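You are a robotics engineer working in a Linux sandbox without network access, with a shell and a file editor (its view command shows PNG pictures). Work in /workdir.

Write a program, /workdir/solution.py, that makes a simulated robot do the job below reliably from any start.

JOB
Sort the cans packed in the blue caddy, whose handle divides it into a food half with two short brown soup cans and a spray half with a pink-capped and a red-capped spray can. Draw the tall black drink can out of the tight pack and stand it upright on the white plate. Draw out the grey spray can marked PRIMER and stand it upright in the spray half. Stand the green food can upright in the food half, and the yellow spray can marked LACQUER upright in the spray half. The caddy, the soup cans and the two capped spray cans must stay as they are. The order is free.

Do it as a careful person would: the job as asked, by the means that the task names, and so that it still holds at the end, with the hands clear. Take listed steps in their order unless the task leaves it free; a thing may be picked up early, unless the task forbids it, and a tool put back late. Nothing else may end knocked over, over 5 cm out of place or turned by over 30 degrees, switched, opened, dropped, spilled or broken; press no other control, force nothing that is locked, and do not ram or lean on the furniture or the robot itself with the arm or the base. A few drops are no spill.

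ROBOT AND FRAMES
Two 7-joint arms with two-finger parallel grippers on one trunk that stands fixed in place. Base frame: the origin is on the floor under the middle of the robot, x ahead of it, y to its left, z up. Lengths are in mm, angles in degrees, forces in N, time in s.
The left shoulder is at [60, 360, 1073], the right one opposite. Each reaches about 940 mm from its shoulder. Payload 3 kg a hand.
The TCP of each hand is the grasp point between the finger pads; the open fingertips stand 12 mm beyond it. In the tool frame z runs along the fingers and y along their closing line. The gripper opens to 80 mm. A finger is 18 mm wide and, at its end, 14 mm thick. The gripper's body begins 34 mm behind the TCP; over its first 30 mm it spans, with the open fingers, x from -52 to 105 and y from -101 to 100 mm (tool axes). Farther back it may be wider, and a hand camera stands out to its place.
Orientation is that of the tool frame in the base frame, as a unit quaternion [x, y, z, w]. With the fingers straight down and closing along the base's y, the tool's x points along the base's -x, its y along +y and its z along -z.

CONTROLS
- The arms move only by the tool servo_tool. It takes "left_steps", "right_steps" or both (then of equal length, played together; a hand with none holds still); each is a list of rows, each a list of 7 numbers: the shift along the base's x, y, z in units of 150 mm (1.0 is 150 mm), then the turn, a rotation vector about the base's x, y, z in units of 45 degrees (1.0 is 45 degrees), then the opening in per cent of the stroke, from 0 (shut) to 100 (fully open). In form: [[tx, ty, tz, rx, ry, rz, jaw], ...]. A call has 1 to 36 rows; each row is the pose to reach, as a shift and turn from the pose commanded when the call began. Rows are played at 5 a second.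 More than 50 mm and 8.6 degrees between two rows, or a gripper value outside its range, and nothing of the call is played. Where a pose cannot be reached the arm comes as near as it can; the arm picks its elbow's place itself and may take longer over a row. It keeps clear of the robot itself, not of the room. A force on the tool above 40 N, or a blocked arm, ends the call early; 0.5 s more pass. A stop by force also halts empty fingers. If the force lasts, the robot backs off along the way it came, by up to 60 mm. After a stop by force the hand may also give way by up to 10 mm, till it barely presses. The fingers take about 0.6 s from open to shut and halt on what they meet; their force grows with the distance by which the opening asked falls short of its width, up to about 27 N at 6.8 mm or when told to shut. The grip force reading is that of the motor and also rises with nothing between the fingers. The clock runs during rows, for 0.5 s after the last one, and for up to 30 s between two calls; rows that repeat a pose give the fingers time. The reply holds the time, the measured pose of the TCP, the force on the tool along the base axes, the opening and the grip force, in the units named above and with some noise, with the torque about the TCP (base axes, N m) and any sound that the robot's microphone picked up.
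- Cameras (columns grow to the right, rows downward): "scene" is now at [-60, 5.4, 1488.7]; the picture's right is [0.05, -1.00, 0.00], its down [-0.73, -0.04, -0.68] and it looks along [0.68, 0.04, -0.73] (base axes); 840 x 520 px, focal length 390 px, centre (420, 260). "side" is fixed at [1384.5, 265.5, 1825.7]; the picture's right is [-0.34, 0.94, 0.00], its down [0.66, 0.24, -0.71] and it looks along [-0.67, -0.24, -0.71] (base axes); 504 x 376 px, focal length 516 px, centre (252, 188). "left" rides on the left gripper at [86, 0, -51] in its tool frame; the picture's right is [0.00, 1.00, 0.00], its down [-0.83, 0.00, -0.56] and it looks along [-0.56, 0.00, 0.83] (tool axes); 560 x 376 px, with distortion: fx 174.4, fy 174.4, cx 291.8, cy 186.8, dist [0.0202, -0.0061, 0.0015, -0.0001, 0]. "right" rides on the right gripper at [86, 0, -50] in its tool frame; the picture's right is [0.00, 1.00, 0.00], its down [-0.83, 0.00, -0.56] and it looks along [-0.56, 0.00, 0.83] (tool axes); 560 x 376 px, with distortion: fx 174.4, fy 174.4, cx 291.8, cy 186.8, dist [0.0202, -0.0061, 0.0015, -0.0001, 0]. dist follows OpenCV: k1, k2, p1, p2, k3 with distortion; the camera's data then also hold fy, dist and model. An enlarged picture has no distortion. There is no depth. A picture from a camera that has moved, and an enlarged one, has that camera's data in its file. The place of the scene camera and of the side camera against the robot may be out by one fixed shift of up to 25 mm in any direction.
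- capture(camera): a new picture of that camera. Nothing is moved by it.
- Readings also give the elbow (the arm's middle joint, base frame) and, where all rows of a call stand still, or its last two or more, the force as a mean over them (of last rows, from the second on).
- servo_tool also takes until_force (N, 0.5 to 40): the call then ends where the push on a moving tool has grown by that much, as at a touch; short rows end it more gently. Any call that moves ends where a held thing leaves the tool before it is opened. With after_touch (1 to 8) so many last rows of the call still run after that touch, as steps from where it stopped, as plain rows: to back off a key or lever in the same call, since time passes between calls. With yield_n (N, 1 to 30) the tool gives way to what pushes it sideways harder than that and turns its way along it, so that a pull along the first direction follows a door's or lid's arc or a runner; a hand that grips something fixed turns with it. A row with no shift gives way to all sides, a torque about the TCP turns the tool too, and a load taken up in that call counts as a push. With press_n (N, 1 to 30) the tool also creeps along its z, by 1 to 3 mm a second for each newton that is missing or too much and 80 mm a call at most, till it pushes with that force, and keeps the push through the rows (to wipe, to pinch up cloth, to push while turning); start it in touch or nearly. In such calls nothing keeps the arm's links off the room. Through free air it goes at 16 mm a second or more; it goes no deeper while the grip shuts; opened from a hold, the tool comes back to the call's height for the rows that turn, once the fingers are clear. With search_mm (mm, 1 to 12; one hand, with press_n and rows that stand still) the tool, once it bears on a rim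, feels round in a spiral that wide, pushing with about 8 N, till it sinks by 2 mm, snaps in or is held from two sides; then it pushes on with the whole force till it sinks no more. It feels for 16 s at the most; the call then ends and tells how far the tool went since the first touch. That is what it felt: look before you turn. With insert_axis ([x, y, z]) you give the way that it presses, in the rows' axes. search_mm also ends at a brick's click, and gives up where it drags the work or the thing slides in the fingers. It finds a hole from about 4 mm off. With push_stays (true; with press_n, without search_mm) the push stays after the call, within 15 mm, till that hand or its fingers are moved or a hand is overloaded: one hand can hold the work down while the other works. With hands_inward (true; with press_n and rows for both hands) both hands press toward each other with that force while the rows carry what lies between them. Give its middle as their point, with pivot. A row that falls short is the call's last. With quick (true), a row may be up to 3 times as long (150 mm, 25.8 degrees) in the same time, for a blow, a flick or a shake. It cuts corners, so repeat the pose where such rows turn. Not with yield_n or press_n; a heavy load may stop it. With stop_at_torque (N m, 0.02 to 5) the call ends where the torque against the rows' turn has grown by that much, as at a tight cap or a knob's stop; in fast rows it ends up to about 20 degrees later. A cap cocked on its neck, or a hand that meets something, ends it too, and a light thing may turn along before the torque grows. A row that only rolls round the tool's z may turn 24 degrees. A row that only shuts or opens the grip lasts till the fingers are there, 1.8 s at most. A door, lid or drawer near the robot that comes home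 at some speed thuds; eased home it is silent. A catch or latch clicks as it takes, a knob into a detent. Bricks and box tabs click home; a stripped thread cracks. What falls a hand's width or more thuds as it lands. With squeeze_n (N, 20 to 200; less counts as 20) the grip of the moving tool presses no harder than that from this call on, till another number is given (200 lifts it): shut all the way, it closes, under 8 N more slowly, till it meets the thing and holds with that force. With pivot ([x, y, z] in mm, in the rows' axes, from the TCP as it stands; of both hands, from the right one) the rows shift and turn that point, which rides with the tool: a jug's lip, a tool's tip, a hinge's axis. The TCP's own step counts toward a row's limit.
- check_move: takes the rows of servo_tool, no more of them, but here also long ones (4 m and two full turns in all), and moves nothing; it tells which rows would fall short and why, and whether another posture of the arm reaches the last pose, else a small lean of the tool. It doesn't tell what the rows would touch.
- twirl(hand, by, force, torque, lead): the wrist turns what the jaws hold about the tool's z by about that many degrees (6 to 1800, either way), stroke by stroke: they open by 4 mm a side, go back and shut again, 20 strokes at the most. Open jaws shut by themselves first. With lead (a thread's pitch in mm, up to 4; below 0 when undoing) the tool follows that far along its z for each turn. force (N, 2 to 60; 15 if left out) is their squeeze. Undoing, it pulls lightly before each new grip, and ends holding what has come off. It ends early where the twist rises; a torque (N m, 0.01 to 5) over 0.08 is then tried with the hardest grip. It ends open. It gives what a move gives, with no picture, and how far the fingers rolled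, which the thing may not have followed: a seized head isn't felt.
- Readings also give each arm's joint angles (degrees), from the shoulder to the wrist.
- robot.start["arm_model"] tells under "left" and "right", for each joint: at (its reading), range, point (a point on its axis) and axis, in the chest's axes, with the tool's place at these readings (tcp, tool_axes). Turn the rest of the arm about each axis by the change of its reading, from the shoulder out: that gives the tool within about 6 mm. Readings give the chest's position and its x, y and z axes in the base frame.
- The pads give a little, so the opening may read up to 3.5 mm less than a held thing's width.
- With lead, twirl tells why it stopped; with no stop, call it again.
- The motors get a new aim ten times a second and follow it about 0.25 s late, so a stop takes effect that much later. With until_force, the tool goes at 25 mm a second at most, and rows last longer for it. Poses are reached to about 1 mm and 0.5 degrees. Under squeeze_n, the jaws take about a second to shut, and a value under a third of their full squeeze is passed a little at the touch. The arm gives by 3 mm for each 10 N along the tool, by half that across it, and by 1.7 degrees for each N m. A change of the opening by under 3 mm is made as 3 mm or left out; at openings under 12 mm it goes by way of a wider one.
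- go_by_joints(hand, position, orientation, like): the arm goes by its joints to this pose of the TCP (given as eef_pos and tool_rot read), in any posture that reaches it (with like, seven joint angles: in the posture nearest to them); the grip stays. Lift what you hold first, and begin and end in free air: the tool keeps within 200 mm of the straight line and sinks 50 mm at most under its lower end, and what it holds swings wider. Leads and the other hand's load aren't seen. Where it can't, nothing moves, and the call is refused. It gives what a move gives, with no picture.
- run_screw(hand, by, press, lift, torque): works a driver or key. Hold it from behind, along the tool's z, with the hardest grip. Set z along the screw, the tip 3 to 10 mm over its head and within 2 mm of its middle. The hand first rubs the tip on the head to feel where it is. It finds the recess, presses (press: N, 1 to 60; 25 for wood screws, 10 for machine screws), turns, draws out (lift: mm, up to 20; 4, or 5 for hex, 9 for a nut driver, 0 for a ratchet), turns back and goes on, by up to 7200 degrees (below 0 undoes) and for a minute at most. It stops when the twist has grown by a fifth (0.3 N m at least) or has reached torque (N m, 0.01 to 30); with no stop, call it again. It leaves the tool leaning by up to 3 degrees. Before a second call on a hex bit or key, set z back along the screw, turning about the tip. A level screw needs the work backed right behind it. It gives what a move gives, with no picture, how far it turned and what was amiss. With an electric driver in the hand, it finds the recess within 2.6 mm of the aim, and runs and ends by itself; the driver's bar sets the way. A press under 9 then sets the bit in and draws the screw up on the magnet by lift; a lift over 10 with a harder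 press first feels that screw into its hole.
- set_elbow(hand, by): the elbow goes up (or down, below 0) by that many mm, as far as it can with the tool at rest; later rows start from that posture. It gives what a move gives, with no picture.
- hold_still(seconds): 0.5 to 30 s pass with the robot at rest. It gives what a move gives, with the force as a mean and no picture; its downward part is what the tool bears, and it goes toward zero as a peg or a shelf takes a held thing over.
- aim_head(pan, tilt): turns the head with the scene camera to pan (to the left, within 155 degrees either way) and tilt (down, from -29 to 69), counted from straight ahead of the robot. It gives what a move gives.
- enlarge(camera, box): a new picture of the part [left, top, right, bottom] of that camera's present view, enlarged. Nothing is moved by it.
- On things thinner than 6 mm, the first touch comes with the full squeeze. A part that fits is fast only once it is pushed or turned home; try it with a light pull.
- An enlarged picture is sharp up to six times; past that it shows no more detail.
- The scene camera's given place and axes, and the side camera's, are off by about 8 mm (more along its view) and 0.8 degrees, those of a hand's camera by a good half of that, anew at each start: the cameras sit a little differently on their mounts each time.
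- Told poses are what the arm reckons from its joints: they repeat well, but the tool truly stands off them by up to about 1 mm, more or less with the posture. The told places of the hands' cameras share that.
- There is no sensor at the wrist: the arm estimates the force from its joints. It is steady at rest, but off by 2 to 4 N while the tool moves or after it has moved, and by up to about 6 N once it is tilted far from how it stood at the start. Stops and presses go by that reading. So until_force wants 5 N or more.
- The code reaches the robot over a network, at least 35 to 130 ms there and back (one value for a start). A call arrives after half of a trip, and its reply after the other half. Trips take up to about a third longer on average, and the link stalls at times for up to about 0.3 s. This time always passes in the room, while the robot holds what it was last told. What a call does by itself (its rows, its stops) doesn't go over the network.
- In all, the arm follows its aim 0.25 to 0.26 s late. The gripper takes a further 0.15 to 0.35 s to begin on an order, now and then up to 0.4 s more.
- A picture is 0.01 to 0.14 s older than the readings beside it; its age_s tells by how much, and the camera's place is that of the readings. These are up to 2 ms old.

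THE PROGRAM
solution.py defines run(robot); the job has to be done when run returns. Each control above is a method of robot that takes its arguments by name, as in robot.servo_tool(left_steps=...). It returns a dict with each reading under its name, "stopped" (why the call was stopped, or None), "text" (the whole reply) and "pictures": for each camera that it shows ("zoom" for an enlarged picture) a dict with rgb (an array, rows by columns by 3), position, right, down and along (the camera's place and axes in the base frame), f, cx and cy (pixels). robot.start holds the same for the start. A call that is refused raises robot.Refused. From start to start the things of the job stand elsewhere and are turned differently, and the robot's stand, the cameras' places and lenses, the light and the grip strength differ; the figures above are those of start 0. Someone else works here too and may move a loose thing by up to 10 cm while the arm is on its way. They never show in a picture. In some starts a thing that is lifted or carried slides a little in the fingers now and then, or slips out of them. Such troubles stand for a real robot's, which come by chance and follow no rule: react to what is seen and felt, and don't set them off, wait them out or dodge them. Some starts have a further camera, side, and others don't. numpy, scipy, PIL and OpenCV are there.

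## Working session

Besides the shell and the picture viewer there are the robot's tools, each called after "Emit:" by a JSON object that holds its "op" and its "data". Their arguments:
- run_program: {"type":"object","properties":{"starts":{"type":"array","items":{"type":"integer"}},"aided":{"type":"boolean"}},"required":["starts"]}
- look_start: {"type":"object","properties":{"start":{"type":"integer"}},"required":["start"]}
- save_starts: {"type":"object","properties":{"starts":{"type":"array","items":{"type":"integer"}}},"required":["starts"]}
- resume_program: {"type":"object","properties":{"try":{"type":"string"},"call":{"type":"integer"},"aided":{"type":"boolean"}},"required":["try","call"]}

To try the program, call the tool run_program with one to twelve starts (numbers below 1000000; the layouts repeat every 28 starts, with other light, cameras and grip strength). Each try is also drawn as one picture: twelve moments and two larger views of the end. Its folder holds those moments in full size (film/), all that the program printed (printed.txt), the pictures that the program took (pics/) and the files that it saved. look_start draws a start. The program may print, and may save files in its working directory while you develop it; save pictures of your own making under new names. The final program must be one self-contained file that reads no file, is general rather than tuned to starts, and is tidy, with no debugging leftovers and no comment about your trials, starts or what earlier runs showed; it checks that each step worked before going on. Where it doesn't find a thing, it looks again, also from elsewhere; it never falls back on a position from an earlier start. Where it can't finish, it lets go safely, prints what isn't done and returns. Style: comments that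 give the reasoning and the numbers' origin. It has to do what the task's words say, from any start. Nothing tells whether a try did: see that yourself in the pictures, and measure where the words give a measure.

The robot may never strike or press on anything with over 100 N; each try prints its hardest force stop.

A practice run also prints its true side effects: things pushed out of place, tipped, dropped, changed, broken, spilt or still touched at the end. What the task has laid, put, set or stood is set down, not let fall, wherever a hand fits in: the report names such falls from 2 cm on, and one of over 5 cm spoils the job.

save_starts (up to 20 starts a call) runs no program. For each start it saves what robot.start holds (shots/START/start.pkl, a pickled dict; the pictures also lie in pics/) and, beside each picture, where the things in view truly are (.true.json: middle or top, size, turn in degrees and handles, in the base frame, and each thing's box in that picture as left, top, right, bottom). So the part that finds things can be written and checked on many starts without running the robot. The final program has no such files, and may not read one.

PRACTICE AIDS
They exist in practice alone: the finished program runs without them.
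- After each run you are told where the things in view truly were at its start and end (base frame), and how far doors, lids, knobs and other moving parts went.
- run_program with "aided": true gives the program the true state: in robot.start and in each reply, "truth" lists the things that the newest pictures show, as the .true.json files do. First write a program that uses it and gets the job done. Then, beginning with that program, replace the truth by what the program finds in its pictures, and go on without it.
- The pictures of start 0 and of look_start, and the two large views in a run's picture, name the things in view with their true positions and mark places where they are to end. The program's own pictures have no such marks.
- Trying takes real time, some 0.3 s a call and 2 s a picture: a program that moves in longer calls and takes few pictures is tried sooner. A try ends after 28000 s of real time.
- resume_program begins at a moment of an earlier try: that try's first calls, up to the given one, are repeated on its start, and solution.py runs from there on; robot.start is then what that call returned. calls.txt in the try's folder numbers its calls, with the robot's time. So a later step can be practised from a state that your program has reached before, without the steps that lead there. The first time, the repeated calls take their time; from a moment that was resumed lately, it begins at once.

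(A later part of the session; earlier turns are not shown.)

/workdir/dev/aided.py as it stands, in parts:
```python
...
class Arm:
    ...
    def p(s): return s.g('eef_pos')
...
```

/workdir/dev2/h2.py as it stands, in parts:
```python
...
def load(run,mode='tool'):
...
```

```bash
cd /workdir; cat dev2/h2.py; echo ------; cat dev2/h5.py; echo ------; cat dev2/h7.py; echo -----; cat dev2/h8.py; echo ----; cat dev/ik.py
```

```text
from p1 import *
import p1,pickle,time,sys
N={'primer':'primer spray can','lacquer':'lacquer spray can','drink':'drink can','green':'can of green lentils','plate':'side plate'}
def load(run,mode='tool'):
    L=pickle.load(open(f'../runs/{run}/log.pkl','rb'))
    for side in('left','right'):
        S=[l for l in L if l['side']==side]; C=[l for l in S if l['tag']=='cal']
        if not S: continue
        for l in S: l['v']=View(l['pic'])
        v=C[0]['v']; e,sc=align_on_fingers([l['v'] for l in C],(C[0]['p'],C[0]['R']))
        eye=C[0]['R'].T@(v.eye+v.axes@e[:3]-C[0]['p']); axes=C[0]['R'].T@v.axes@turn('z',e[3])
        for l in S:
            v=l['v']
            if mode=='tool': v.eye=l['p']+l['R']@eye; v.axes=l['R']@axes
            else: v.eye=v.eye+v.axes@e[:3]; v.axes=v.axes@turn('z',e[3])
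            w=l['w']/2
            for s in(-1,1):
                for part in([(x,s*(w+y),z) for x in(-9,9) for y in(-.5,15) for z in(-6,12)],[(x,s*(w+y),z) for x in(-10,10) for y,z in((8,-5),(17,-5),(11,-23),(27,-22),(11,-34),(27,-34))]):
                    cv2.fillConvexPoly(v.open,cv2.convexHull(v.project(np.array(part)@l['R'].T+l['p']).round().astype(np.int32)),0)
            v.open[int(v.project(l['p']+l['R']@[15,0,-33])[1]):]=0
            v.open=cv2.erode(v.open,np.ones((5,5)),borderValue=0)
    return L
def tr(l,n):
    t=[t for t in l['truth'] if t['name']==N[n]]
    if t: t=t[0]; return np.array([*t['centre'][:2],t['foot_top_z'][0]+.3])
def cad(L): return np.array([[*t['centre'][:2],839.3,0] for l in L for t in l['truth'] if t['name']=='carry caddy'][0])
def caddy_pts(poses,pts): return pts@turn('z',poses[:,3:]).transpose(0,2,1)+poses[:,None,:3]
def rim_score(views,poses,blur,lines=None):
    P,T=along_lines(lines,10); R=turn('z',poses[:,3:]).transpose(0,2,1)
    return share([v.edges_at(P@R+poses[:,None,:3],T@R,blur) for v in views],20*len(views))
if __name__=='__main__':
  for mode in('tool','cam'):
    print(mode)
    for run in('006_start0','008_start5','008_start13'):
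        L=load(run,mode); c=cad(L)
        for name,S in(('left',L[:6]),('right',L[6:12]),('all',L[:12])):
            V=[l['v'] for l in S]
            b,sc=climb(lambda p:rim_score(V,p,2),c+[3,-3,3,.5],(3,3,3,1),2); b,sc=climb(lambda p:rim_score(V,p,0),b,(1,1,1,.3),3)
            o=f'{run} {name} caddy {(b-c).round(1)} {sc:.2f} '
            for n in N:
                f=[tr(l,n) for l in L[:12] if tr(l,n) is not None][0]
                b,sc=climb(lambda p:edge_score(SHAPES[n],V,p,blur=1.5),f,(2,2,2),1); b,sc=climb(lambda p:edge_score(SHAPES[n],V,p),b,(1,1,1),3)
                o+=f'{n[:3]} {(b-f).round(1)} {sc:.2f}/{paint_score(SHAPES[n],V,b[None])[0]:.2f} '
            print(o)
------
from h2 import *
import json,glob
t=time.time()
for s in range(0,40,3):
    st=pickle.load(open(f'../shots/{s}/start.pkl','rb'))
    c=[t_ for f in glob.glob(f'../shots/{s}/pics/*.true.json') for t_ in json.load(open(f))['things'] if t_['name']=='carry caddy'][0]['centre']
    b,sc=find_caddy_roughly([View(p) for p in st['pictures'].values()]); print(s,(b-[*c[:2],839.3,0]).round(),round(sc,2),end=' | ')
print(time.time()-t)
for run in('006_start0','008_start5','008_start13'):
    L=load(run); c=cad(L); t=time.time()
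    for name,S in(('left',[0,1,2,5]),('right',[6,7,9,11]),('all',[0,1,2,5,6,7,9,11])):
        V=[L[i]['v'] for i in S]; r,s0=find_caddy_roughly(V) if name=='left' else (b,0); b,sc=fit_caddy(V,r); print(run,name,(r-c).round(),round(s0,2),(b-c).round(1),round(sc,2))
    for S,names in(([0,1,2,5],['primer','drink','soup','red','pink','plate']),([6,7,9,11],['lacquer','green','plate']),([6],['lacquer','green','plate']),([0],['lacquer','green','plate'])):
        V=[L[i]['v'] for i in S]; o=''
        for n in names:
            F=c[:3]+(grid(span(200,4),span(700,4),[0]) if n in('lacquer','green','plate') else grid(span(100,3),span(150,3),[4]))
            if n in('lacquer','green','plate'): F=F[abs(F[:,1]-c[1])>200]
            f,s1=search(SHAPES[n],V,F); F=F[np.linalg.norm(F-f,axis=1)>25]; f2,s2=search(SHAPES[n],V,F)
            ft=[tr(l,n) for l in L[:12] if tr(l,n) is not None][0] if n in N else c[:3]
            o+=f'{n[:3]} {(f-ft)[:2].round(1)} {s1:.2f}/{s2:.2f} '
        print('  ',o)
    print(time.time()-t)
------
from h2 import *
for run in('006_start0','008_start13'):
    L=load(run); c=cad(L)
    for l in L[12:]:
        n,k=l['tag'].split('_')[0],l['tag'].split('_')[-1]
        n={'pinch':'lacquer','plate':'drink','end':'green'}.get(n,n); f=tr(l,n)
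        if f is None or k in('set','way'): continue
        S=SHAPES[n]; V=[l['v']]; R=l['R']
        if k in('held','over','low'):
            def pl(q):
                ax=Rotation.from_rotvec(q[:,2:3]*R[:,1],degrees=True).apply(UP); return f+140*UP+q[:,:1]*np.cross(R[:,1],UP)+(q[:,1:2]-140)*ax,ax
            st=best_of(lambda q:edge_score(S,V,*pl(q),blur=1.5),grid(span(6,2),span(20,2),span(8,2)),4)
            b,sc=max([climb(lambda q:edge_score(S,V,*pl(q)),s,(1,1,1),3) for s in st],key=lambda x:x[1]); print(' ',l['tag'],'hand',b.round(1),round(sc,2),[t['tilt'] for t in l['truth'] if t['name']==N[n]],end=';'); continue
        st=best_of(lambda p:edge_score(S,V,p,blur=1.5),f+grid(span(8,2),span(8,2),[0]),3)
        b,sc=max([climb(lambda p:edge_score(S,V,p),s,(1,1,0),3) for s in st],key=lambda x:x[1]); b3,s3=climb(lambda p:edge_score(S,V,p),b,(1,1,1),3)
        far=f+grid(span(60,2),span(60,2),[0]); far=far[np.linalg.norm(far-f,axis=1)>15]; w=best_of(lambda p:likeness(S,V,p),far)
        print('\n',l['tag'],'xy',((b-f)[:2]).round(1),'3d',(b3-f).round(1),round(sc,2),'like',likeness(S,V,b[None]).round(2),'wrong',likeness(S,V,w).round(2),(w[0]-f)[:2],end=';')
-----
from h2 import *
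def draw(v,S,f,ax=UP,col=(0,0,255),im=None,k=2):
    if im is None: im=cv2.resize(v.rgb[...,::-1].astype(np.uint8),None,fx=k,fy=k,interpolation=cv2.INTER_CUBIC)
    P,T,ok=Pose(v,f[None],ax).outline(S)
    for u in v.project(P[0][ok[0]]): cv2.circle(im,tuple(((u+.5)*k).round().astype(int)),2,col,-1)
    return im
if __name__=='__main__':
  L=load('006_start0'); T={l['tag']:l for l in L}; ims=[]
  for tag in('drink_held','green_held','drink_over','green_at'):
    l=T[tag]; n=tag.split('_')[0]; f=tr(l,n); print(tag,f,l['p'],l['pic']['position']-l['p']-l['R']@[86,0,-50.5],l['pic']['age_s'])
    ims.append(draw(l['v'],SHAPES[n],f)[:,380:800])
  cv2.imwrite('../v/m1.png',np.hstack(ims))
----
import pickle,numpy as np,sys
from geo import *
from scipy.optimize import least_squares
st=pickle.load(open('/workdir/shots/0/start.pkl','rb'))
class Model:
    def __init__(s,side):
        m=st['arm_model'][side]; s.at=np.array(m['at']); s.rng=np.array(m['range']); s.pt=np.array(m['point'])+[0,0,1073]
        s.ax=np.array([unit(a) for a in m['axis']]); s.tcp=np.array(m['tcp'])+[0,0,1073]; s.R0=np.array(m['tool_axes']).T
    def fk(s,q,full=False):
        Rs=Rot.from_rotvec(s.ax*np.radians(q-s.at)[:,None]).as_matrix(); R=np.eye(3); t=np.zeros(3); pts=[];axs=[]
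        for i in range(7):
            pts.append(R@s.pt[i]+t); axs.append(R@s.ax[i]); t=R@(s.pt[i]-Rs[i]@s.pt[i])+t; R=R@Rs[i]
        return (R@s.tcp+t,R@s.R0)+((np.array(pts),np.array(axs)) if full else ())
    def ik(s,p,R,q0,n=80):
        q=np.array(q0,float); mid=s.rng.mean(1)
        for k in range(n):
            t,Q,pts,axs=s.fk(q,True); e=np.r_[p-t,300*Rot.from_matrix(R@Q.T).as_rotvec()]
            if np.linalg.norm(e)<.05: break
            J=np.vstack([np.cross(axs,t-pts).T,300*axs.T])
            dq=np.degrees(J.T@np.linalg.solve(J@J.T+400*np.eye(6),e)); dq*=min(1,10/abs(dq).max())
            q=np.clip(q+dq,s.rng[:,0]+1,s.rng[:,1]-1)
        return q,np.linalg.norm(e)
if __name__=='__main__':
  M=Model('right')
  for C in[(620,140),(720,190),(720,240)]:
    C=np.array([*C,0])
    for up in(True,False):
      for name,foot,yaw,p in[('primer',(-59,-36,843),40,30),('slot',(71,-116,843),90,30),('slot',(71,-116,843),90,40),('lacq',(95,-252,839),20,30)]:
        o=[]
        for j7 in ([-170,110] if up else [0]):
            q,e=M.ik(*pose(C+foot,150,yaw,p,up,5),[25,20,10,90,0,40,j7]); o.append(f'{np.round(q).astype(int)} e{e:.0f}')
        print(C[:2],'up' if up else 'dn',name,p,*o)
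```

View /workdir/start0/pics/000_scene.png

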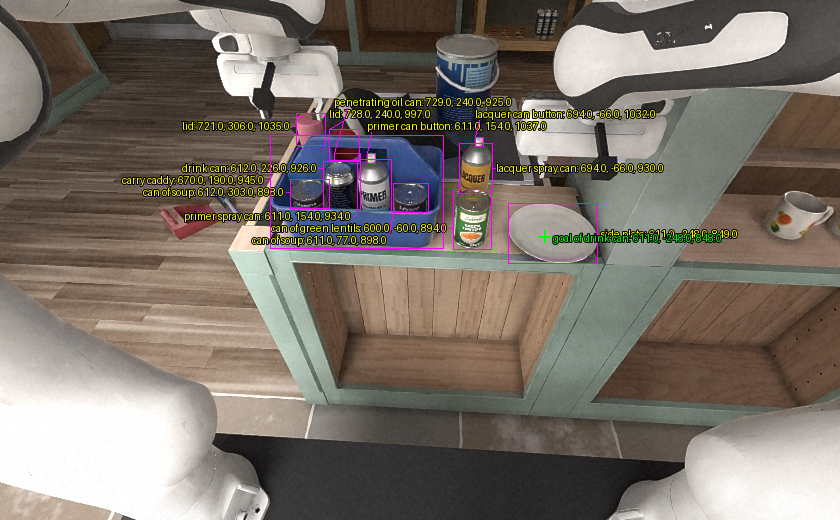

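```bash
cd /workdir; ls runs/008_start13 runs/008_start13/film; cat runs/008_start13/printed.txt | cut -c1-220 | head -80; cat mont.py summ.py
```

```text
runs/008_start13:
calls.txt
film
film.png
log.pkl
pics
printed.txt
solution.py

runs/008_start13/film:
00_0s.png
01_13s.png
02_30s.png
03_42s.png
04_55s.png
05_74s.png
06_87s.png
07_104s.png
08_117s.png
09_131s.png
10_158s.png
11_167s.png
lacquer plan 30 45 24.4
   hold lacquer 42.3 rel [  4.   2. -65.] tilt 0 foot 839.0 w 63.4 ff 31.4 F [0.7 0.2 0.6]
   hold lacquer 43.5 rel [  4.   2. -65.] tilt 0 foot 859.0 w 63.4 ff 31.3 F [ 0.4  1.9 -4.1]
   hold lacquer 45.0 rel [  4.   3. -65.] tilt 0 foot 983.0 w 63.4 ff 31.4 F [-0.4  2.  -4.2]
   hold lacquer 46.9 rel [  3.   3. -65.] tilt 0 foot 978.0 w 63.4 ff 31.9 F [ 1.7  1.6 -2.8]
   hold lacquer 48.9 rel [  0.   4. -65.] tilt 0 foot 919.0 w 63.4 ff 31.6 F [-0.4  1.1 -3.4]
   hold lacquer 50.3 rel [ -1.   4. -65.] tilt 0 foot 850.0 w 63.4 ff 32.0 F [-0.9 -0.4 -2.8]
  STOP 52.1 stopped in row 6 (right hand): the force on the tool changed by as much as was asked; the commanded pose now lies on the row's line, as far along as t
   hold lacquer 52.1 rel [  0.   4. -65.] tilt 0 foot 844.0 w 63.4 ff 31.5 F [ 0.4  0.  -2.4]
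lacquer touch at [0.7 0.4 1.2] True
   hold lacquer 53.7 rel [ -1.   4. -64.] tilt 0 foot 844.0 w 71.4 ff 0.0 F [ 0.5  0.  -0.1]
   hold lacquer 67.9 rel [  1.   0. -78.] tilt 0 foot 844.0 w 63.0 ff 37.0 F [-0.1  0.8 -0.5]
   hold lacquer 69.1 rel [  1.   0. -78.] tilt 0 foot 856.0 w 63.0 ff 36.6 F [ 0.8 -0.1 -4.6]
   hold lacquer 71.4 rel [  1.  -1. -79.] tilt 1 foot 856.0 w 63.0 ff 36.2 F [ 0.  -1.2 -4.8]
  STOP 74.0 stopped in row 10 (left hand): the force on the tool changed by as much as was asked; the commanded pose now lies on the row's line, as far along as t
   hold lacquer 74.0 rel [  1.  -1. -78.] tilt 0 foot 844.0 w 63.0 ff 36.8 F [ 0.  -0.8 -2.8]
pinch touch [ 0.24586891 -0.3         1.64566362]
   hold lacquer 76.0 rel [  1.   0. -80.] tilt 0 foot 843.0 w 79.8 ff 0.1 F [ 0.5 -1.4  1. ]
primer plan 40 45 2.8
   hold primer 88.5 rel [  3.   2. -65.] tilt 0 foot 843.0 w 63.4 ff 36.6 F [0.1 0.2 0.7]
   hold primer 89.7 rel [  2.   3. -65.] tilt 0 foot 863.0 w 63.4 ff 36.7 F [ 1.4  0.9 -4.3]
   hold primer 92.0 rel [  3.   2. -65.] tilt 0 foot 1073.0 w 63.4 ff 37.3 F [ 0.8  1.7 -3.5]
   hold primer 94.9 rel [  2.   3. -65.] tilt 0 foot 978.0 w 63.4 ff 36.5 F [ 1.3  1.3 -2.6]
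  STOP 96.9 stopped in row 3 (right hand): the arm was blocked (forearm on something outside); the commanded pose is now the measured one
   hold primer 96.9 rel [  2.   2. -64.] tilt 0 foot 963.0 w 63.4 ff 36.7 F [ 0.6  0.  -4. ]
  STOP 98.7 stopped in row 3 (right hand): the arm was blocked (forearm on something outside); the commanded pose is now the measured one
   hold primer 98.7 rel [  2.   2. -65.] tilt 1 foot 948.0 w 63.4 ff 36.7 F [ 0.6 -0.3 -4.4]
  STOP 102.7 stopped in row 12 (right hand): the arm was blocked (forearm on something outside); the commanded pose is now the measured one
   hold primer 102.7 rel [  1.   2. -65.] tilt 1 foot 931.0 w 63.4 ff 37.3 F [ 0.3  0.1 -3.7]
primer touch at [-10.3   9.5  88.3] True
   hold primer 104.2 rel [   0.   10. -153.] tilt 0 foot 843.0 w 72.5 ff 0.0 F [ 0.2 -0.7 -0.7]
  STOP 105.2 stopped in row 3 (right hand): the arm was blocked (forearm on something outside); the commanded pose is now the measured one
drink plan 25 60 16.3
   hold drink 114.5 rel [  2.   1. -64.] tilt 0 foot 843.0 w 65.3 ff 30.9 F [0.3 2.7 1.6]
   hold drink 115.7 rel [  2.   1. -63.] tilt 0 foot 863.0 w 65.3 ff 30.9 F [-0.2  1.6 -5.6]
   hold drink 117.5 rel [  1.   1. -64.] tilt 0 foot 988.0 w 65.3 ff 31.3 F [ 0.4  0.5 -4.9]
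   hold drink 120.9 rel [  2.   1. -63.] tilt 1 foot 987.0 w 65.3 ff 31.3 F [ 0.2  2.  -2.6]
   hold drink 124.1 rel [  2.  -0. -63.] tilt 1 foot 988.0 w 65.3 ff 30.2 F [ 0.6  1.  -5.2]
   hold drink 126.0 rel [  1.  -1. -63.] tilt 0 foot 894.0 w 65.3 ff 30.8 F [-0.1  0.4 -4.6]
   hold drink 127.2 rel [  1.  -1. -64.] tilt 1 foot 854.0 w 65.3 ff 31.3 F [-0.1  1.5 -3.2]
  STOP 129.3 stopped in row 7 (right hand): the force on the tool changed by as much as was asked; the commanded pose now lies on the row's line, as far along as t
   hold drink 129.3 rel [  1.  -1. -64.] tilt 0 foot 845.0 w 65.3 ff 31.1 F [ 0.9  1.  -1.5]
drink touch at [-0.5  0.1 -0.2] True
   hold drink 130.8 rel [  2.  -0. -64.] tilt 0 foot 845.0 w 80.0 ff 0.1 F [0.9 0.8 1.6]
green plan -70 85 16.4
   hold green 147.0 rel [ -1.   1. -39.] tilt 1 foot 839.0 w 75.0 ff 33.6 F [1.3 0.3 0.3]
   hold green 148.2 rel [ -1.   1. -40.] tilt 1 foot 859.0 w 75.0 ff 34.0 F [ 1.  -0.1 -5.9]
   hold green 149.9 rel [ -1.   1. -40.] tilt 1 foot 989.0 w 75.0 ff 33.2 F [-0.5 -0.4 -4.9]
   hold green 152.6 rel [ -0.  -1. -40.] tilt 1 foot 988.0 w 75.0 ff 33.5 F [-0.6 -0.5 -7. ]
   hold green 155.7 rel [ -0.  -1. -40.] tilt 1 foot 989.0 w 75.0 ff 33.4 F [ 0.   0.2 -4.1]
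   hold green 157.8 rel [ -1.  -1. -40.] tilt 1 foot 850.0 w 75.0 ff 33.9 F [ 0.   0.  -5.2]
  STOP 159.6 stopped in row 6 (left hand): the force on the tool changed by as much as was asked; the commanded pose now lies on the row's line, as far along as th
   hold green 159.6 rel [ -1.  -1. -40.] tilt 1 foot 843.0 w 75.0 ff 33.3 F [ 0.4 -1.4 -4.2]
green touch at [0.5 0.1 0.5] True
   hold green 161.0 rel [ -1.  -1. -41.] tilt 0 foot 843.0 w 80.0 ff 0.0 F [ 0.2 -0.9 -0.3]
import cv2,numpy as np,sys
def mont(files,out,cols,w=None):
    ims=[cv2.imread(f) for f in files]
    if w is None: w=ims[0].shape[1]
    h=int(ims[0].shape[0]*w/ims[0].shape[1])
    o=[]
    for f,i in zip(files,ims):
        i=cv2.resize(i,(w,h),interpolation=cv2.INTER_AREA if w<i.shape[1] else cv2.INTER_CUBIC)
        cv2.putText(i,'/'.join(f.split('/')[-3:]).replace('pics/',''),(3,14),0,0.45,(0,255,255),1);o.append(i)
    while len(o)%cols:o.append(np.zeros_like(o[0]))
    cv2.imwrite(out,np.vstack([np.hstack(o[i:i+cols]) for i in range(0,len(o),cols)]))
if __name__=='__main__':
    mont(sys.argv[4:],sys.argv[1],int(sys.argv[2]),int(sys.argv[3]))
import json,pickle,glob,sys,numpy as np
def truth(s):
    T={}
    for f in glob.glob(f'shots/{s}/pics/*.true.json'):
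        for t in json.load(open(f))['things']:
            if 'centre' in t: T[(t['name'],tuple(t['centre']))]=t
            else: T[(t['name'],)]=t
    return T
if __name__=='__main__':
  names=set()
  for s in range(40):
    st=pickle.load(open(f'shots/{s}/start.pkl','rb'))
    T=truth(s)
    for k in T: names.add((k[0],tuple(T[k].get('size',[]))))
    c=[t for k,t in T.items() if k[0]=='carry caddy'][0]
    a=np.radians(c['yaw']+90); R=np.array([[np.cos(a),np.sin(a)],[-np.sin(a),np.cos(a)]])
    o=f"{s} cad {[int(x) for x in c['centre']]} y{c['yaw']:.0f} "
    for k in sorted(T):
        t=T[k]
        if 'size' in t and 'centre' in t and k[0] not in('carry caddy','lid'):
            p=R@(np.array(t['centre'][:2])-c['centre'][:2])
            o+=f"{k[0].replace('can of ','')[:4]}({p[0]:.0f},{p[1]:.0f}){'t%d'%t['tilt'] if t['tilt'] else ''} "
    print(o)
  for n in sorted(names): print(n)
```

View /workdir/runs/008_start5/film.png

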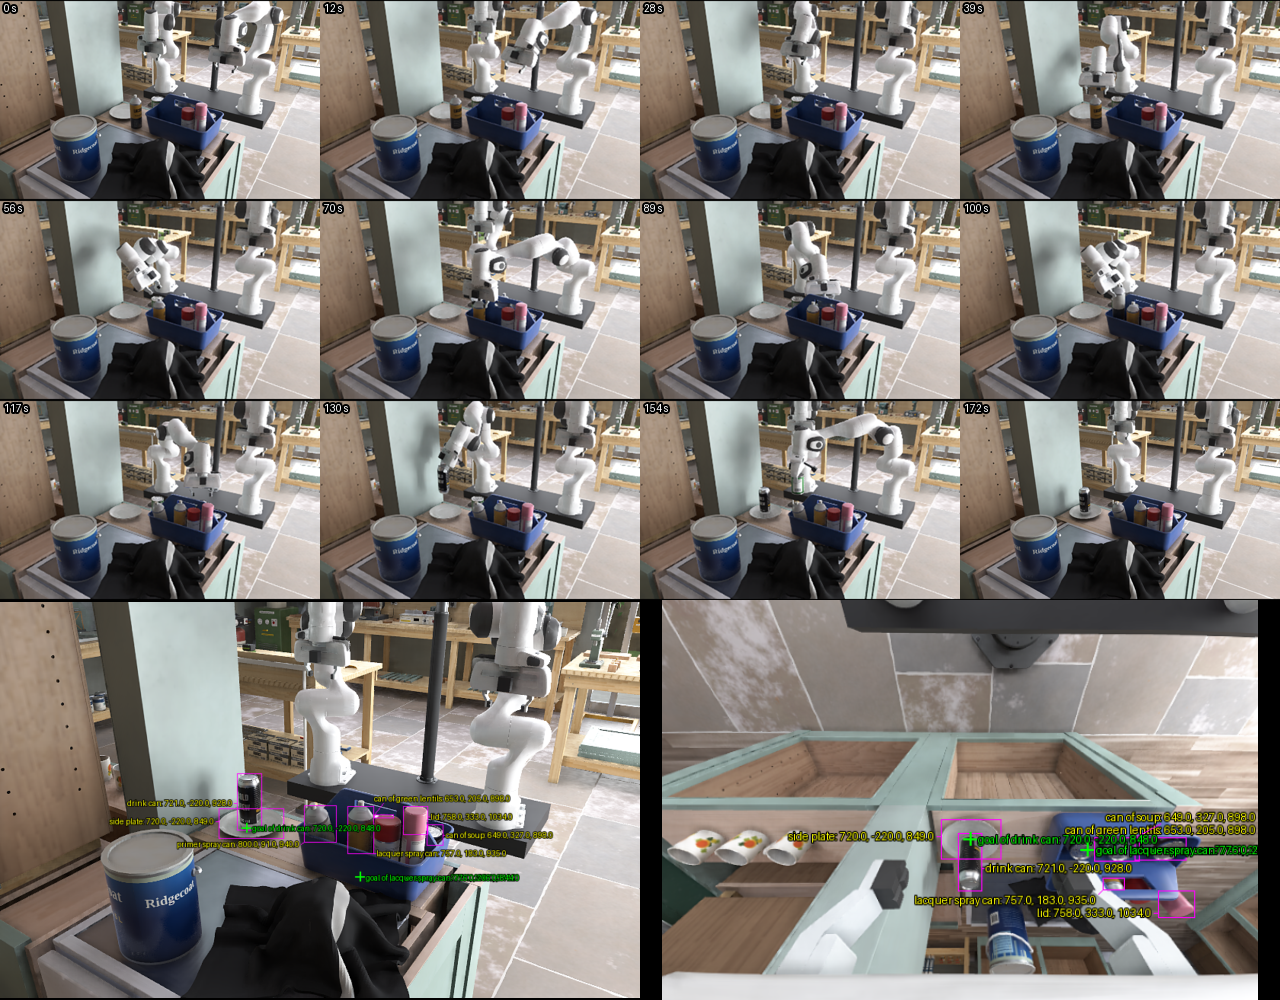

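```bash
cd /workdir; cat runs/008_start5/calls.txt | cut -c1-150 | head -30; python3 - <<'E'
import pickle
st=pickle.load(open('shots/0/start.pkl','rb'))
for k,v in st.items():
    if k=='pictures': print(k,{c:{kk:(vv if kk!='rgb' else vv.shape) for kk,vv in p.items()} for c,p in v.items()})
    elif k=='arm_model': print(k,v['right'])
    else: print(k,str(v)[:200])
E
python3 summ.py | head -28
```

```text
1 1.2 s servo_tool
2 2.3 s servo_tool
3 3.9 s servo_tool
4 5.6 s servo_tool
5 5.7 s capture
6 8.2 s servo_tool
7 8.3 s capture
8 10.2 s servo_tool
9 10.3 s capture
10 12.0 s servo_tool
11 12.0 s capture
12 14.8 s servo_tool
13 14.8 s capture
14 17.2 s servo_tool
15 17.2 s capture
16 20.0 s servo_tool
17 22.6 s servo_tool
18 22.6 s capture
19 25.0 s servo_tool
20 25.0 s capture
21 27.8 s servo_tool
22 27.8 s capture
23 30.7 s servo_tool
24 30.8 s capture
25 33.0 s servo_tool
26 33.1 s capture
27 34.8 s servo_tool
28 34.9 s capture
29 35.0 s check_move
30 37.3 s servo_tool
stopped None
text time_s: 0.0
left_eef_pos: [605.3, 291.9, 1131.3]
left_tool_rot: [0.0, 1.0, 0.0, -0.001]
left_wrist_force: [0.0, 0.0, 0.0]
left_torque: [0.0, 0.0, 0.0]
left_gripper_width: 80.1
left_finger_force: 0.0
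l
time_s 0.0
left_eef_pos [605.3, 291.9, 1131.3]
left_tool_rot [0.0, 1.0, 0.0, -0.001]
left_wrist_force [0.0, 0.0, 0.0]
left_torque [0.0, 0.0, 0.0]
left_gripper_width 80.1
left_finger_force 0.0
left_joint angles [1.9, -1.8, 5.1, 111.6, 0.2, 70.2, 6.9]
left_elbow [131.7, 350.2, 1391.0]
right_eef_pos [477.1, -201.5, 1110.8]
right_tool_rot [0.0, 1.0, 0.0, 0.0]
right_wrist_force [0.0, 0.0, 0.0]
right_torque [0.0, 0.0, 0.0]
right_gripper_width 80.1
right_finger_force 0.0
right_joint angles [12.4, -19.4, 7.6, 133.2, 2.8, 66.0, 18.5]
right_elbow [30.0, -354.9, 1398.2]
chest position [-0.0, -0.0, 1072.9]
chest axes [[1.0, 0.0, 0.0], [0.0, 1.0, 0.0], [0.0, 0.0, 1.0]]
head pan, tilt [3.0, 46.8]
pictures {'scene': {'position': array([ -60. ,    5.4, 1488.7]), 'right': array([ 0.0517, -0.9987,  0.    ]), 'down': array([-0.7278, -0.0377, -0.6847]), 'along': array([ 0.6838,  0.0354, -0.7288]), 'f': 390.1, 'cx': 420.0, 'cy': 260.0, 'age_s': 0.025, 'rgb': (520, 840, 3)}, 'right': {'position': array([ 390.5, -201.7, 1161.5]), 'right': array([2.e-04, 1.e+00, 4.e-04]), 'down': array([ 8.269e-01, -4.000e-04,  5.623e-01]), 'along': array([ 5.623e-01,  3.000e-04, -8.269e-01]), 'f': 174.4, 'cx': 291.8, 'cy': 186.8, 'fy': 174.4, 'dist': array([ 0.0202, -0.0061,  0.0015, -0.0001,  0.    ]), 'model': 'radial', 'age_s': 0.045, 'rgb': (376, 560, 3)}, 'left': {'position': array([ 518.7,  293.1, 1182.2]), 'right': array([1.e-03, 1.e+00, 2.e-04]), 'down': array([ 0.8281, -0.001 ,  0.5606]), 'along': array([ 5.606e-01, -3.000e-04, -8.281e-01]), 'f': 174.4, 'cx': 291.8, 'cy': 186.8, 'fy': 174.4, 'dist': array([ 0.0202, -0.0061,  0.0015, -0.0001,  0.    ]), 'model': 'radial', 'age_s': 0.042, 'rgb': (376, 560, 3)}, 'side': {'position': array([1384.5,  265.5, 1825.7]), 'right': array([-0.3402,  0.9404,  0.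    ]), 'down': array([ 0.6637,  0.2401, -0.7084]), 'along': array([-0.6662, -0.241 , -0.7058]), 'f': 516.5, 'cx': 252.0, 'cy': 188.0, 'age_s': 0.018, 'rgb': (376, 504, 3)}}
arm_model {'at': [12.43, -19.41, 7.64, 133.22, 2.76, 66.04, 18.53], 'range': [[-164.0, 164.0], [-99.0, 99.0], [-164.0, 164.0], [6.0, 174.0], [-164.0, 164.0], [-33.0, 179.0], [-209.0, 119.0]], 'point': [[60.0, -360.0, 0.0], [60.0, -360.0, 0.0], [-42.5, -382.6, 298.0], [30.4, -355.3, 325.2], [393.7, -229.4, 244.7], [393.7, -229.4, 244.7], [477.1, -201.5, 137.7]], 'axis': [[0.0, 0.0, 1.0], [-0.2152, 0.9766, 0.0], [-0.3245, -0.0715, 0.9432], [-0.3358, 0.9409, -0.0442], [0.8666, 0.2902, -0.4058], [-0.3176, 0.9482, -0.0002], [0.0003, -0.0001, -1.0]], 'slides': [False, False, False, False, False, False, False], 'tcp': [477.2, -201.5, 37.7], 'tool_axes': [[-1.0, 0.0001, -0.0003], [0.0001, 1.0, -0.0001], [0.0003, -0.0001, -1.0]]}
0 cad [670, 190, 945] y-90 air (57,119)t4 gree(-70,-250) soup(-59,-113) soup(-58,113) drin(-58,36) lacq(24,-256) pene(59,50) prim(-59,-36) side(-59,-438) 
1 cad [670, 240, 945] y-90 air (57,118)t4 gree(-37,-262) soup(-59,-113) soup(-58,113) drin(-58,36) lacq(70,-250) pene(59,49) prim(-59,-36) side(35,-425) 
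2 cad [620, 140, 945] y-90 air (57,118)t4 gree(-57,-242) soup(-59,-113) soup(-58,113) drin(-58,36) lacq(91,-240) pene(59,49) prim(-59,-36) side(7,-428) 
3 cad [620, 190, 945] y-90 air (57,118)t4 gree(-50,-244) soup(-59,-113) soup(-58,113) drin(-58,36) lacq(70,-250) pene(59,49) prim(-59,-36) side(35,-419) 
4 cad [670, 190, 945] y-90 air (58,118)t4 gree(-70,-250) soup(-59,-113) soup(-58,113) drin(-58,36) lacq(25,-246) pene(59,49) prim(-59,-36) side(18,-426) 
5 cad [720, 190, 945] y-90 air (57,119)t4 gree(-99,-236)t1 soup(-59,-113) soup(-58,113) drin(-58,36) lacq(95,-252) pene(59,50) prim(-59,-36) side(0,-410) 
6 cad [620, 190, 945] y-90 air (57,118)t4 gree(-93,-244)t1 soup(-59,-113) soup(-58,113) drin(-58,36) lacq(63,-252) pene(59,49) prim(-59,-36) side(0,-410) 
7 cad [670, 190, 945] y-90 air (57,118)t4 gree(-46,-240) soup(-59,-113) soup(-58,113) drin(-58,36) lacq(50,-253) pene(59,49) prim(-59,-36) side(47,-444) 
8 cad [720, 190, 945] y-90 air (57,118)t4 gree(-96,-233)t1 soup(-59,-113) soup(-58,113) drin(-58,36) lacq(32,-244) pene(59,49) prim(-59,-36) side(0,-410) 
9 cad [620, 190, 945] y-90 air (57,118)t4 gree(-68,-260) soup(-59,-113) soup(-58,113) drin(-58,36) hard(335,60) lacq(70,-250) pene(59,49) prim(-59,-36) side(-20,-435) 
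10 cad [620, 190, 945] y-90 air (57,118)t4 gree(-25,-246) soup(-59,-113) soup(-58,113) drin(-58,36) hard(335,60) lacq(82,-243) pene(59,49) prim(-59,-36) side(32,-426) 
11 cad [720, 190, 945] y-90 air (57,118)t4 gree(-21,-246) soup(-59,-113) soup(-58,113) drin(-58,36) lacq(70,-250) pene(59,49) prim(-59,-36) side(-33,-437) 
12 cad [670, 190, 945] y-90 air (57,118)t4 gree(-70,-250) soup(-59,-113) soup(-58,113) drin(-58,36) lacq(38,-257) pene(59,49) prim(-59,-36) side(55,-420) 
13 cad [620, 240, 945] y-90 air (58,118)t4 gree(-83,-250)t1 soup(-59,-113) soup(-58,113) drin(-58,36) lacq(107,-235) pene(59,49) prim(-59,-36) side(20,-424) 
14 cad [720, 190, 945] y-90 air (57,118)t4 gree(-86,-240)t1 soup(-59,-113) soup(-58,113) drin(-58,36) lacq(70,-250) pene(59,49) prim(-59,-36) side(53,-416) 
15 cad [670, 140, 945] y-90 air (57,119)t4 gree(-41,-245) soup(-59,-113) soup(-58,113) drin(-58,36) lacq(70,-250) pene(59,50) prim(-59,-36) side(-17,-419) 
16 cad [670, 190, 945] y-90 air (57,118)t4 gree(-70,-250) soup(-59,-113) soup(-58,113) drin(-58,36) lacq(21,-257) pene(59,49) prim(-59,-36) side(0,-410) 
17 cad [670, 190, 945] y-90 air (57,119)t4 gree(-104,-246)t1 soup(-59,-113) soup(-58,113) drin(-58,36) lacq(70,-250) pene(59,50) prim(-59,-36) side(0,-410) 
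18 cad [720, 190, 945] y-90 air (57,118)t4 gree(-90,-246)t1 soup(-59,-113) soup(-58,113) drin(-58,36) lacq(20,-255) pene(59,49) prim(-59,-36) side(-12,-445) 
19 cad [670, 140, 945] y-90 air (57,119)t4 gree(-34,-236) soup(-59,-113) soup(-58,113) drin(-58,36) hard(335,60) lacq(-104,-355)t1 pene(59,50) prim(-59,-36) side(59,-433) 
20 cad [670, 240, 945] y-90 air (57,118)t4 gree(-52,-236) soup(-59,-113) soup(-58,113) drin(-58,36) lacq(105,-253) pene(59,49) prim(-59,-36) side(6,-399) 
21 cad [670, 240, 945] y-90 air (57,118)t4 gree(-70,-250) soup(-59,-113) soup(-58,113) drin(-58,36) lacq(41,-245) pene(59,49) prim(-59,-36) side(-38,-432) 
22 cad [620, 240, 945] y-90 air (57,118)t4 gree(-70,-250) soup(-59,-113) soup(-58,113) drin(-58,36) lacq(55,-244) pene(59,49) prim(-59,-36) side(15,-414) 
23 cad [670, 190, 945] y-90 air (57,118)t4 gree(-70,-250) soup(-59,-113) soup(-58,113) drin(-58,36) lacq(107,-244) pene(59,49) prim(-59,-36) side(0,-410) 
24 cad [670, 140, 945] y-90 air (57,118)t4 gree(-70,-250) soup(-59,-113) soup(-58,113) drin(-58,36) lacq(16,-268) pene(59,49) prim(-59,-36) side(-34,-444) 
25 cad [620, 190, 945] y-90 air (57,119)t4 gree(-85,-235)t1 soup(-59,-113) soup(-58,113) drin(-58,36) hard(335,60) lacq(39,-252) pene(59,50) prim(-59,-36) side(0,-410) 
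26 cad [720, 190, 945] y-90 air (57,118)t4 gree(-27,-249) soup(-59,-113) soup(-58,113) drin(-58,36) lacq(70,-250) pene(59,49) prim(-59,-36) side(0,-410) 
27 cad [620, 190, 945] y-90 air (57,119)t4 gree(-79,-233) soup(-59,-113) soup(-58,113) drin(-58,36) lacq(89,-246) pene(59,50) prim(-59,-36) side(-20,-428) 
```

```bash
cd /workdir; cut -c1-130 runs/008_start19/printed.txt | head -40; echo; cut -c1-130 runs/009_start19/printed.txt | head -30; echo; cut -c1-130 runs/010_start19/printed.txt | head -40; ls runs/008_start19 runs/009_start19 runs/010_start19
```

```text
lacquer plan 30 45 27.6
   hold lacquer 43.5 rel [  3.   1. -64.] tilt 1 foot 839.0 w 63.1 ff 19.2 F [-0.2  1.3  2.2]
   hold lacquer 44.7 rel [  2.   1. -85.] tilt 1 foot 839.0 w 60.5 ff 12.2 F [1.1 0.9 4.4]
  STOP 45.8 stopped in row 2 (right hand): the held thing left the tool; the commanded pose is now the measured one
   hold lacquer 45.8 rel [   3.   -0. -127.] tilt 1 foot 839.0 w 54.9 ff 0.1 F [-0.2  2.6  1.4]
   hold lacquer 49.7 rel [-174. -239. -202.] tilt 1 foot 839.0 w 54.9 ff 0.1 F [-0.8  1.8  1. ]
   hold lacquer 51.9 rel [-176. -239. -143.] tilt 1 foot 839.0 w 54.9 ff 0.0 F [-1.2  0.3  1.9]
  STOP 53.0 stopped in row 3 (right hand): the arm was blocked; the commanded pose is now the measured one
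   hold lacquer 53.0 rel [-175. -240. -130.] tilt 1 foot 839.0 w 54.9 ff 0.0 F [-1.3  0.   2.2]
  STOP 56.5 stopped in row 15 (right hand): the arm was blocked (forearm on something outside); the commanded pose is now the meas
   hold lacquer 56.5 rel [-172. -244. -108.] tilt 1 foot 839.0 w 54.9 ff 0.0 F [-1.   0.4  1.7]
lacquer touch at [-4.3  5.3 40.4] True
   hold lacquer 58.5 rel [-171. -245. -108.] tilt 1 foot 839.0 w 71.8 ff 0.0 F [-0.7  0.7  1.7]
  STOP 59.5 stopped in row 2 (right hand): the arm was blocked; the commanded pose is now the measured one
  STOP 60.4 stopped in row 2 (right hand): the arm was blocked; the commanded pose is now the measured one
  SHORT 166.0 1.5 [  8.5  11.8  38.3  92.6 -10.3  75.9  48.4]
  SHORT 206.2 1.3 [  8.4  11.8  38.3  92.6 -10.3  75.9  48.3]

[ 562.7 -216.1  995.2] 80.0
   hold lacquer 43.7 rel [  3.   1. -64.] tilt 1 foot 839.0 w 63.1 ff 19.8 F [-0.1  1.3  2.2]
   hold lacquer 44.9 rel [  3.   1. -85.] tilt 2 foot 839.0 w 61.0 ff 14.1 F [1.9 0.3 6.9]
  STOP 45.8 stopped in row 2 (right hand): the held thing left the tool; the commanded pose is now the measured one
   hold lacquer 45.8 rel [   5.   -3. -102.] tilt 1 foot 839.0 w 53.0 ff 0.1 F [0.4 2.7 1.2]
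   hold lacquer 47.8 rel [   6.   -3. -102.] tilt 1 foot 839.0 w 80.0 ff 0.1 F [0.2 2.8 1.1]
   hold lacquer 49.2 rel [  4.  -2. -64.] tilt 1 foot 839.0 w 80.0 ff 0.0 F [0.1 2.2 2. ]
   hold lacquer 51.2 rel [  3.   0. -65.] tilt 2 foot 839.0 w 63.1 ff 24.7 F [-0.8 -0.2  5.3]
   hold lacquer 54.0 rel [  3.  -0. -82.] tilt 1 foot 842.0 w 62.7 ff 24.1 F [-1.3  2.6 -2.1]
   hold lacquer 56.0 rel [  2.   1. -82.] tilt 1 foot 862.0 w 62.7 ff 24.4 F [-1.5  1.7 -2.9]
   hold lacquer 57.7 rel [  2.   1. -80.] tilt 1 foot 839.0 w 62.8 ff 23.9 F [ 1.8  1.1 21.9]
  SHORT 7.9 0.9 [ 92.5 -18.2 -75.3 154.7  15.5 -15.7 -36. ]
  STOP 59.0 stopped in row 4 (right hand): the force on the tool changed by as much as was asked; the commanded pose now lies on t
   hold lacquer 59.0 rel [  2.   2. -76.] tilt 1 foot 840.0 w 62.9 ff 23.6 F [-1.2  2.1 -2.4]
   hold lacquer 60.8 rel [  2.   1. -78.] tilt 1 foot 839.0 w 80.0 ff 0.0 F [-0.8  1.5  1.4]
   hold lacquer 61.8 rel [  2.   1. -64.] tilt 1 foot 839.0 w 80.0 ff 0.1 F [-1.   1.2  2.1]
   hold lacquer 63.8 rel [  2.   1. -64.] tilt 1 foot 839.0 w 63.3 ff 23.9 F [-1.   1.3  2.5]
   hold lacquer 65.0 rel [  2.   2. -65.] tilt 2 foot 858.0 w 63.3 ff 23.8 F [ 0.3  0.9 -3.4]
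   hold lacquer 66.2 rel [  2.   2. -65.] tilt 2 foot 878.0 w 63.3 ff 23.8 F [ 0.1  1.4 -1.9]
   hold lacquer 67.8 rel [  2.   2. -64.] tilt 2 foot 846.0 w 63.3 ff 24.5 F [-0.9  2.5 -3.2]
  STOP 69.9 stopped in row 7 (right hand): the force on the tool changed by as much as was asked; the commanded pose now lies on t
   hold lacquer 69.9 rel [  2.   2. -65.] tilt 2 foot 839.0 w 63.3 ff 24.4 F [-0.2  1.6 -2.3]
   hold lacquer 71.7 rel [  2.   3. -65.] tilt 1 foot 839.0 w 80.0 ff 0.0 F [0.5 2.  1.7]
   hold lacquer 72.5 rel [  2.   3. -64.] tilt 1 foot 839.0 w 80.0 ff 0.1 F [-1.2  1.5  1.4]
76.4 time_s: 76.4
left_eef_pos: [400.2, 419.7, 1250.0]
left_tool_rot: [0.001, 1.0, 0.0, 0.002]
left_wrist_force: [0.4, 0.6, 1.5]
left_torque: [-0.1, -0.11, -0.16]
left_gripper_width: 80.0

[ 562.7 -216.   995.1] 80.0 [ 99.1 -18.3 -81.7 155.   16.3 -17.3 -36.8]
ask 0
43.7 -64.0 tilt 1 foot 839.0 w 63.1 ff 24.3 F [-0.3  1.4  1.6]
44.9 -64.0 tilt 1 foot 849.0 w 63.1 ff 24.6 F [ 0.5  2.8 -3.7]
[ 93.4 -17.8 -75.8 154.9  16.9 -15.4 -36.5]
46.1 -64.0 tilt 2 foot 864.0 w 63.1 ff 24.6 F [-0.9  1.7 -2.4]
  STOP 48.4 stopped in row 8 (right hand): the force on the tool changed
48.4 -65.0 tilt 2 foot 839.0 w 63.1 ff 23.8 F [-0.7  2.9 -2.2]
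50.4 -65.0 tilt 1 foot 839.0 w 80.0 ff 0.0 F [-0.8  3.3  1.6]
51.1 -63.0 tilt 1 foot 839.0 w 80.0 ff 0.1 F [1.3 2.2 1.5]
ask 0
53.4 -64.0 tilt 1 foot 839.0 w 63.1 ff 24.0 F [0.5 1.3 1.3]
54.6 -64.0 tilt 1 foot 849.0 w 63.1 ff 24.4 F [-0.4  1.2 -2.7]
[ 93.6 -17.6 -76.1 155.   16.  -15.8 -35.7]
56.0 -67.0 tilt 2 foot 861.0 w 63.1 ff 23.9 F [-0.4  2.5 -2.7]
  STOP 58.2 stopped in row 8 (right hand): the force on the tool changed
58.2 -67.0 tilt 2 foot 839.0 w 63.1 ff 23.6 F [-0.2  2.2 -2.5]
60.2 -67.0 tilt 1 foot 839.0 w 80.0 ff 0.0 F [0.7 2.8 2.1]
61.0 -64.0 tilt 1 foot 839.0 w 80.0 ff 0.0 F [-0.9  2.3  1.8]
ask 62.5
63.0 -64.0 tilt 1 foot 839.0 w 63.1 ff 0.6 F [-0.3  0.3  2.7]
64.2 -74.0 tilt 0 foot 840.0 w 63.1 ff 0.4 F [-0.6  1.6  1. ]
[ 93.3 -17.5 -76.  154.9  15.2 -15.4 -35. ]
65.4 -88.0 tilt 1 foot 839.0 w 63.1 ff 0.1 F [-0.6  2.1  1.4]
  STOP 66.6 stopped in row 3 (right hand): the force on the tool changed
66.6 -86.0 tilt 1 foot 839.0 w 63.2 ff 0.2 F [-0.3  0.9  1.7]
68.4 -86.0 tilt 1 foot 839.0 w 80.0 ff 0.1 F [-0.2  1.4  1.7]
69.6 -64.0 tilt 1 foot 839.0 w 80.0 ff 0.0 F [-0.6  1.2  2.1]
ask 62.5
71.6 -64.0 tilt 1 foot 839.0 w 63.1 ff 13.9 F [0.3 1.3 1.4]
72.8 -64.0 tilt 1 foot 849.0 w 63.1 ff 14.5 F [-1.   1.5 -3.1]
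[ 93.1 -17.2 -75.9 155.1  14.5 -15.6 -34.3]
74.3 -64.0 tilt 2 foot 864.0 w 63.1 ff 14.2 F [ 0.2  2.1 -2. ]
  STOP 76.6 stopped in row 8 (right hand): the force on the tool changed
76.6 -64.0 tilt 2 foot 839.0 w 63.1 ff 14.1 F [-0.9  1.4 -1.4]
78.6 -64.0 tilt 1 foot 839.0 w 80.0 ff 0.0 F [-1.   1.6  2.2]
79.4 -64.0 tilt 1 foot 839.0 w 80.0 ff 0.1 F [-0.5  1.6  1.3]
ask 60
81.6 -65.0 tilt 1 foot 839.0 w 63.1 ff 19.2 F [-0.9  0.9  4.3]
82.8 -65.0 tilt 2 foot 848.0 w 63.1 ff 19.4 F [ 0.   2.4 -2.6]
runs/008_start19:
calls.txt
film
film.png
pics
printed.txt
solution.py

runs/009_start19:
calls.txt
film
film.png
pics
printed.txt
solution.py

runs/010_start19:
calls.txt
film
film.png
pics
printed.txt
solution.py
```

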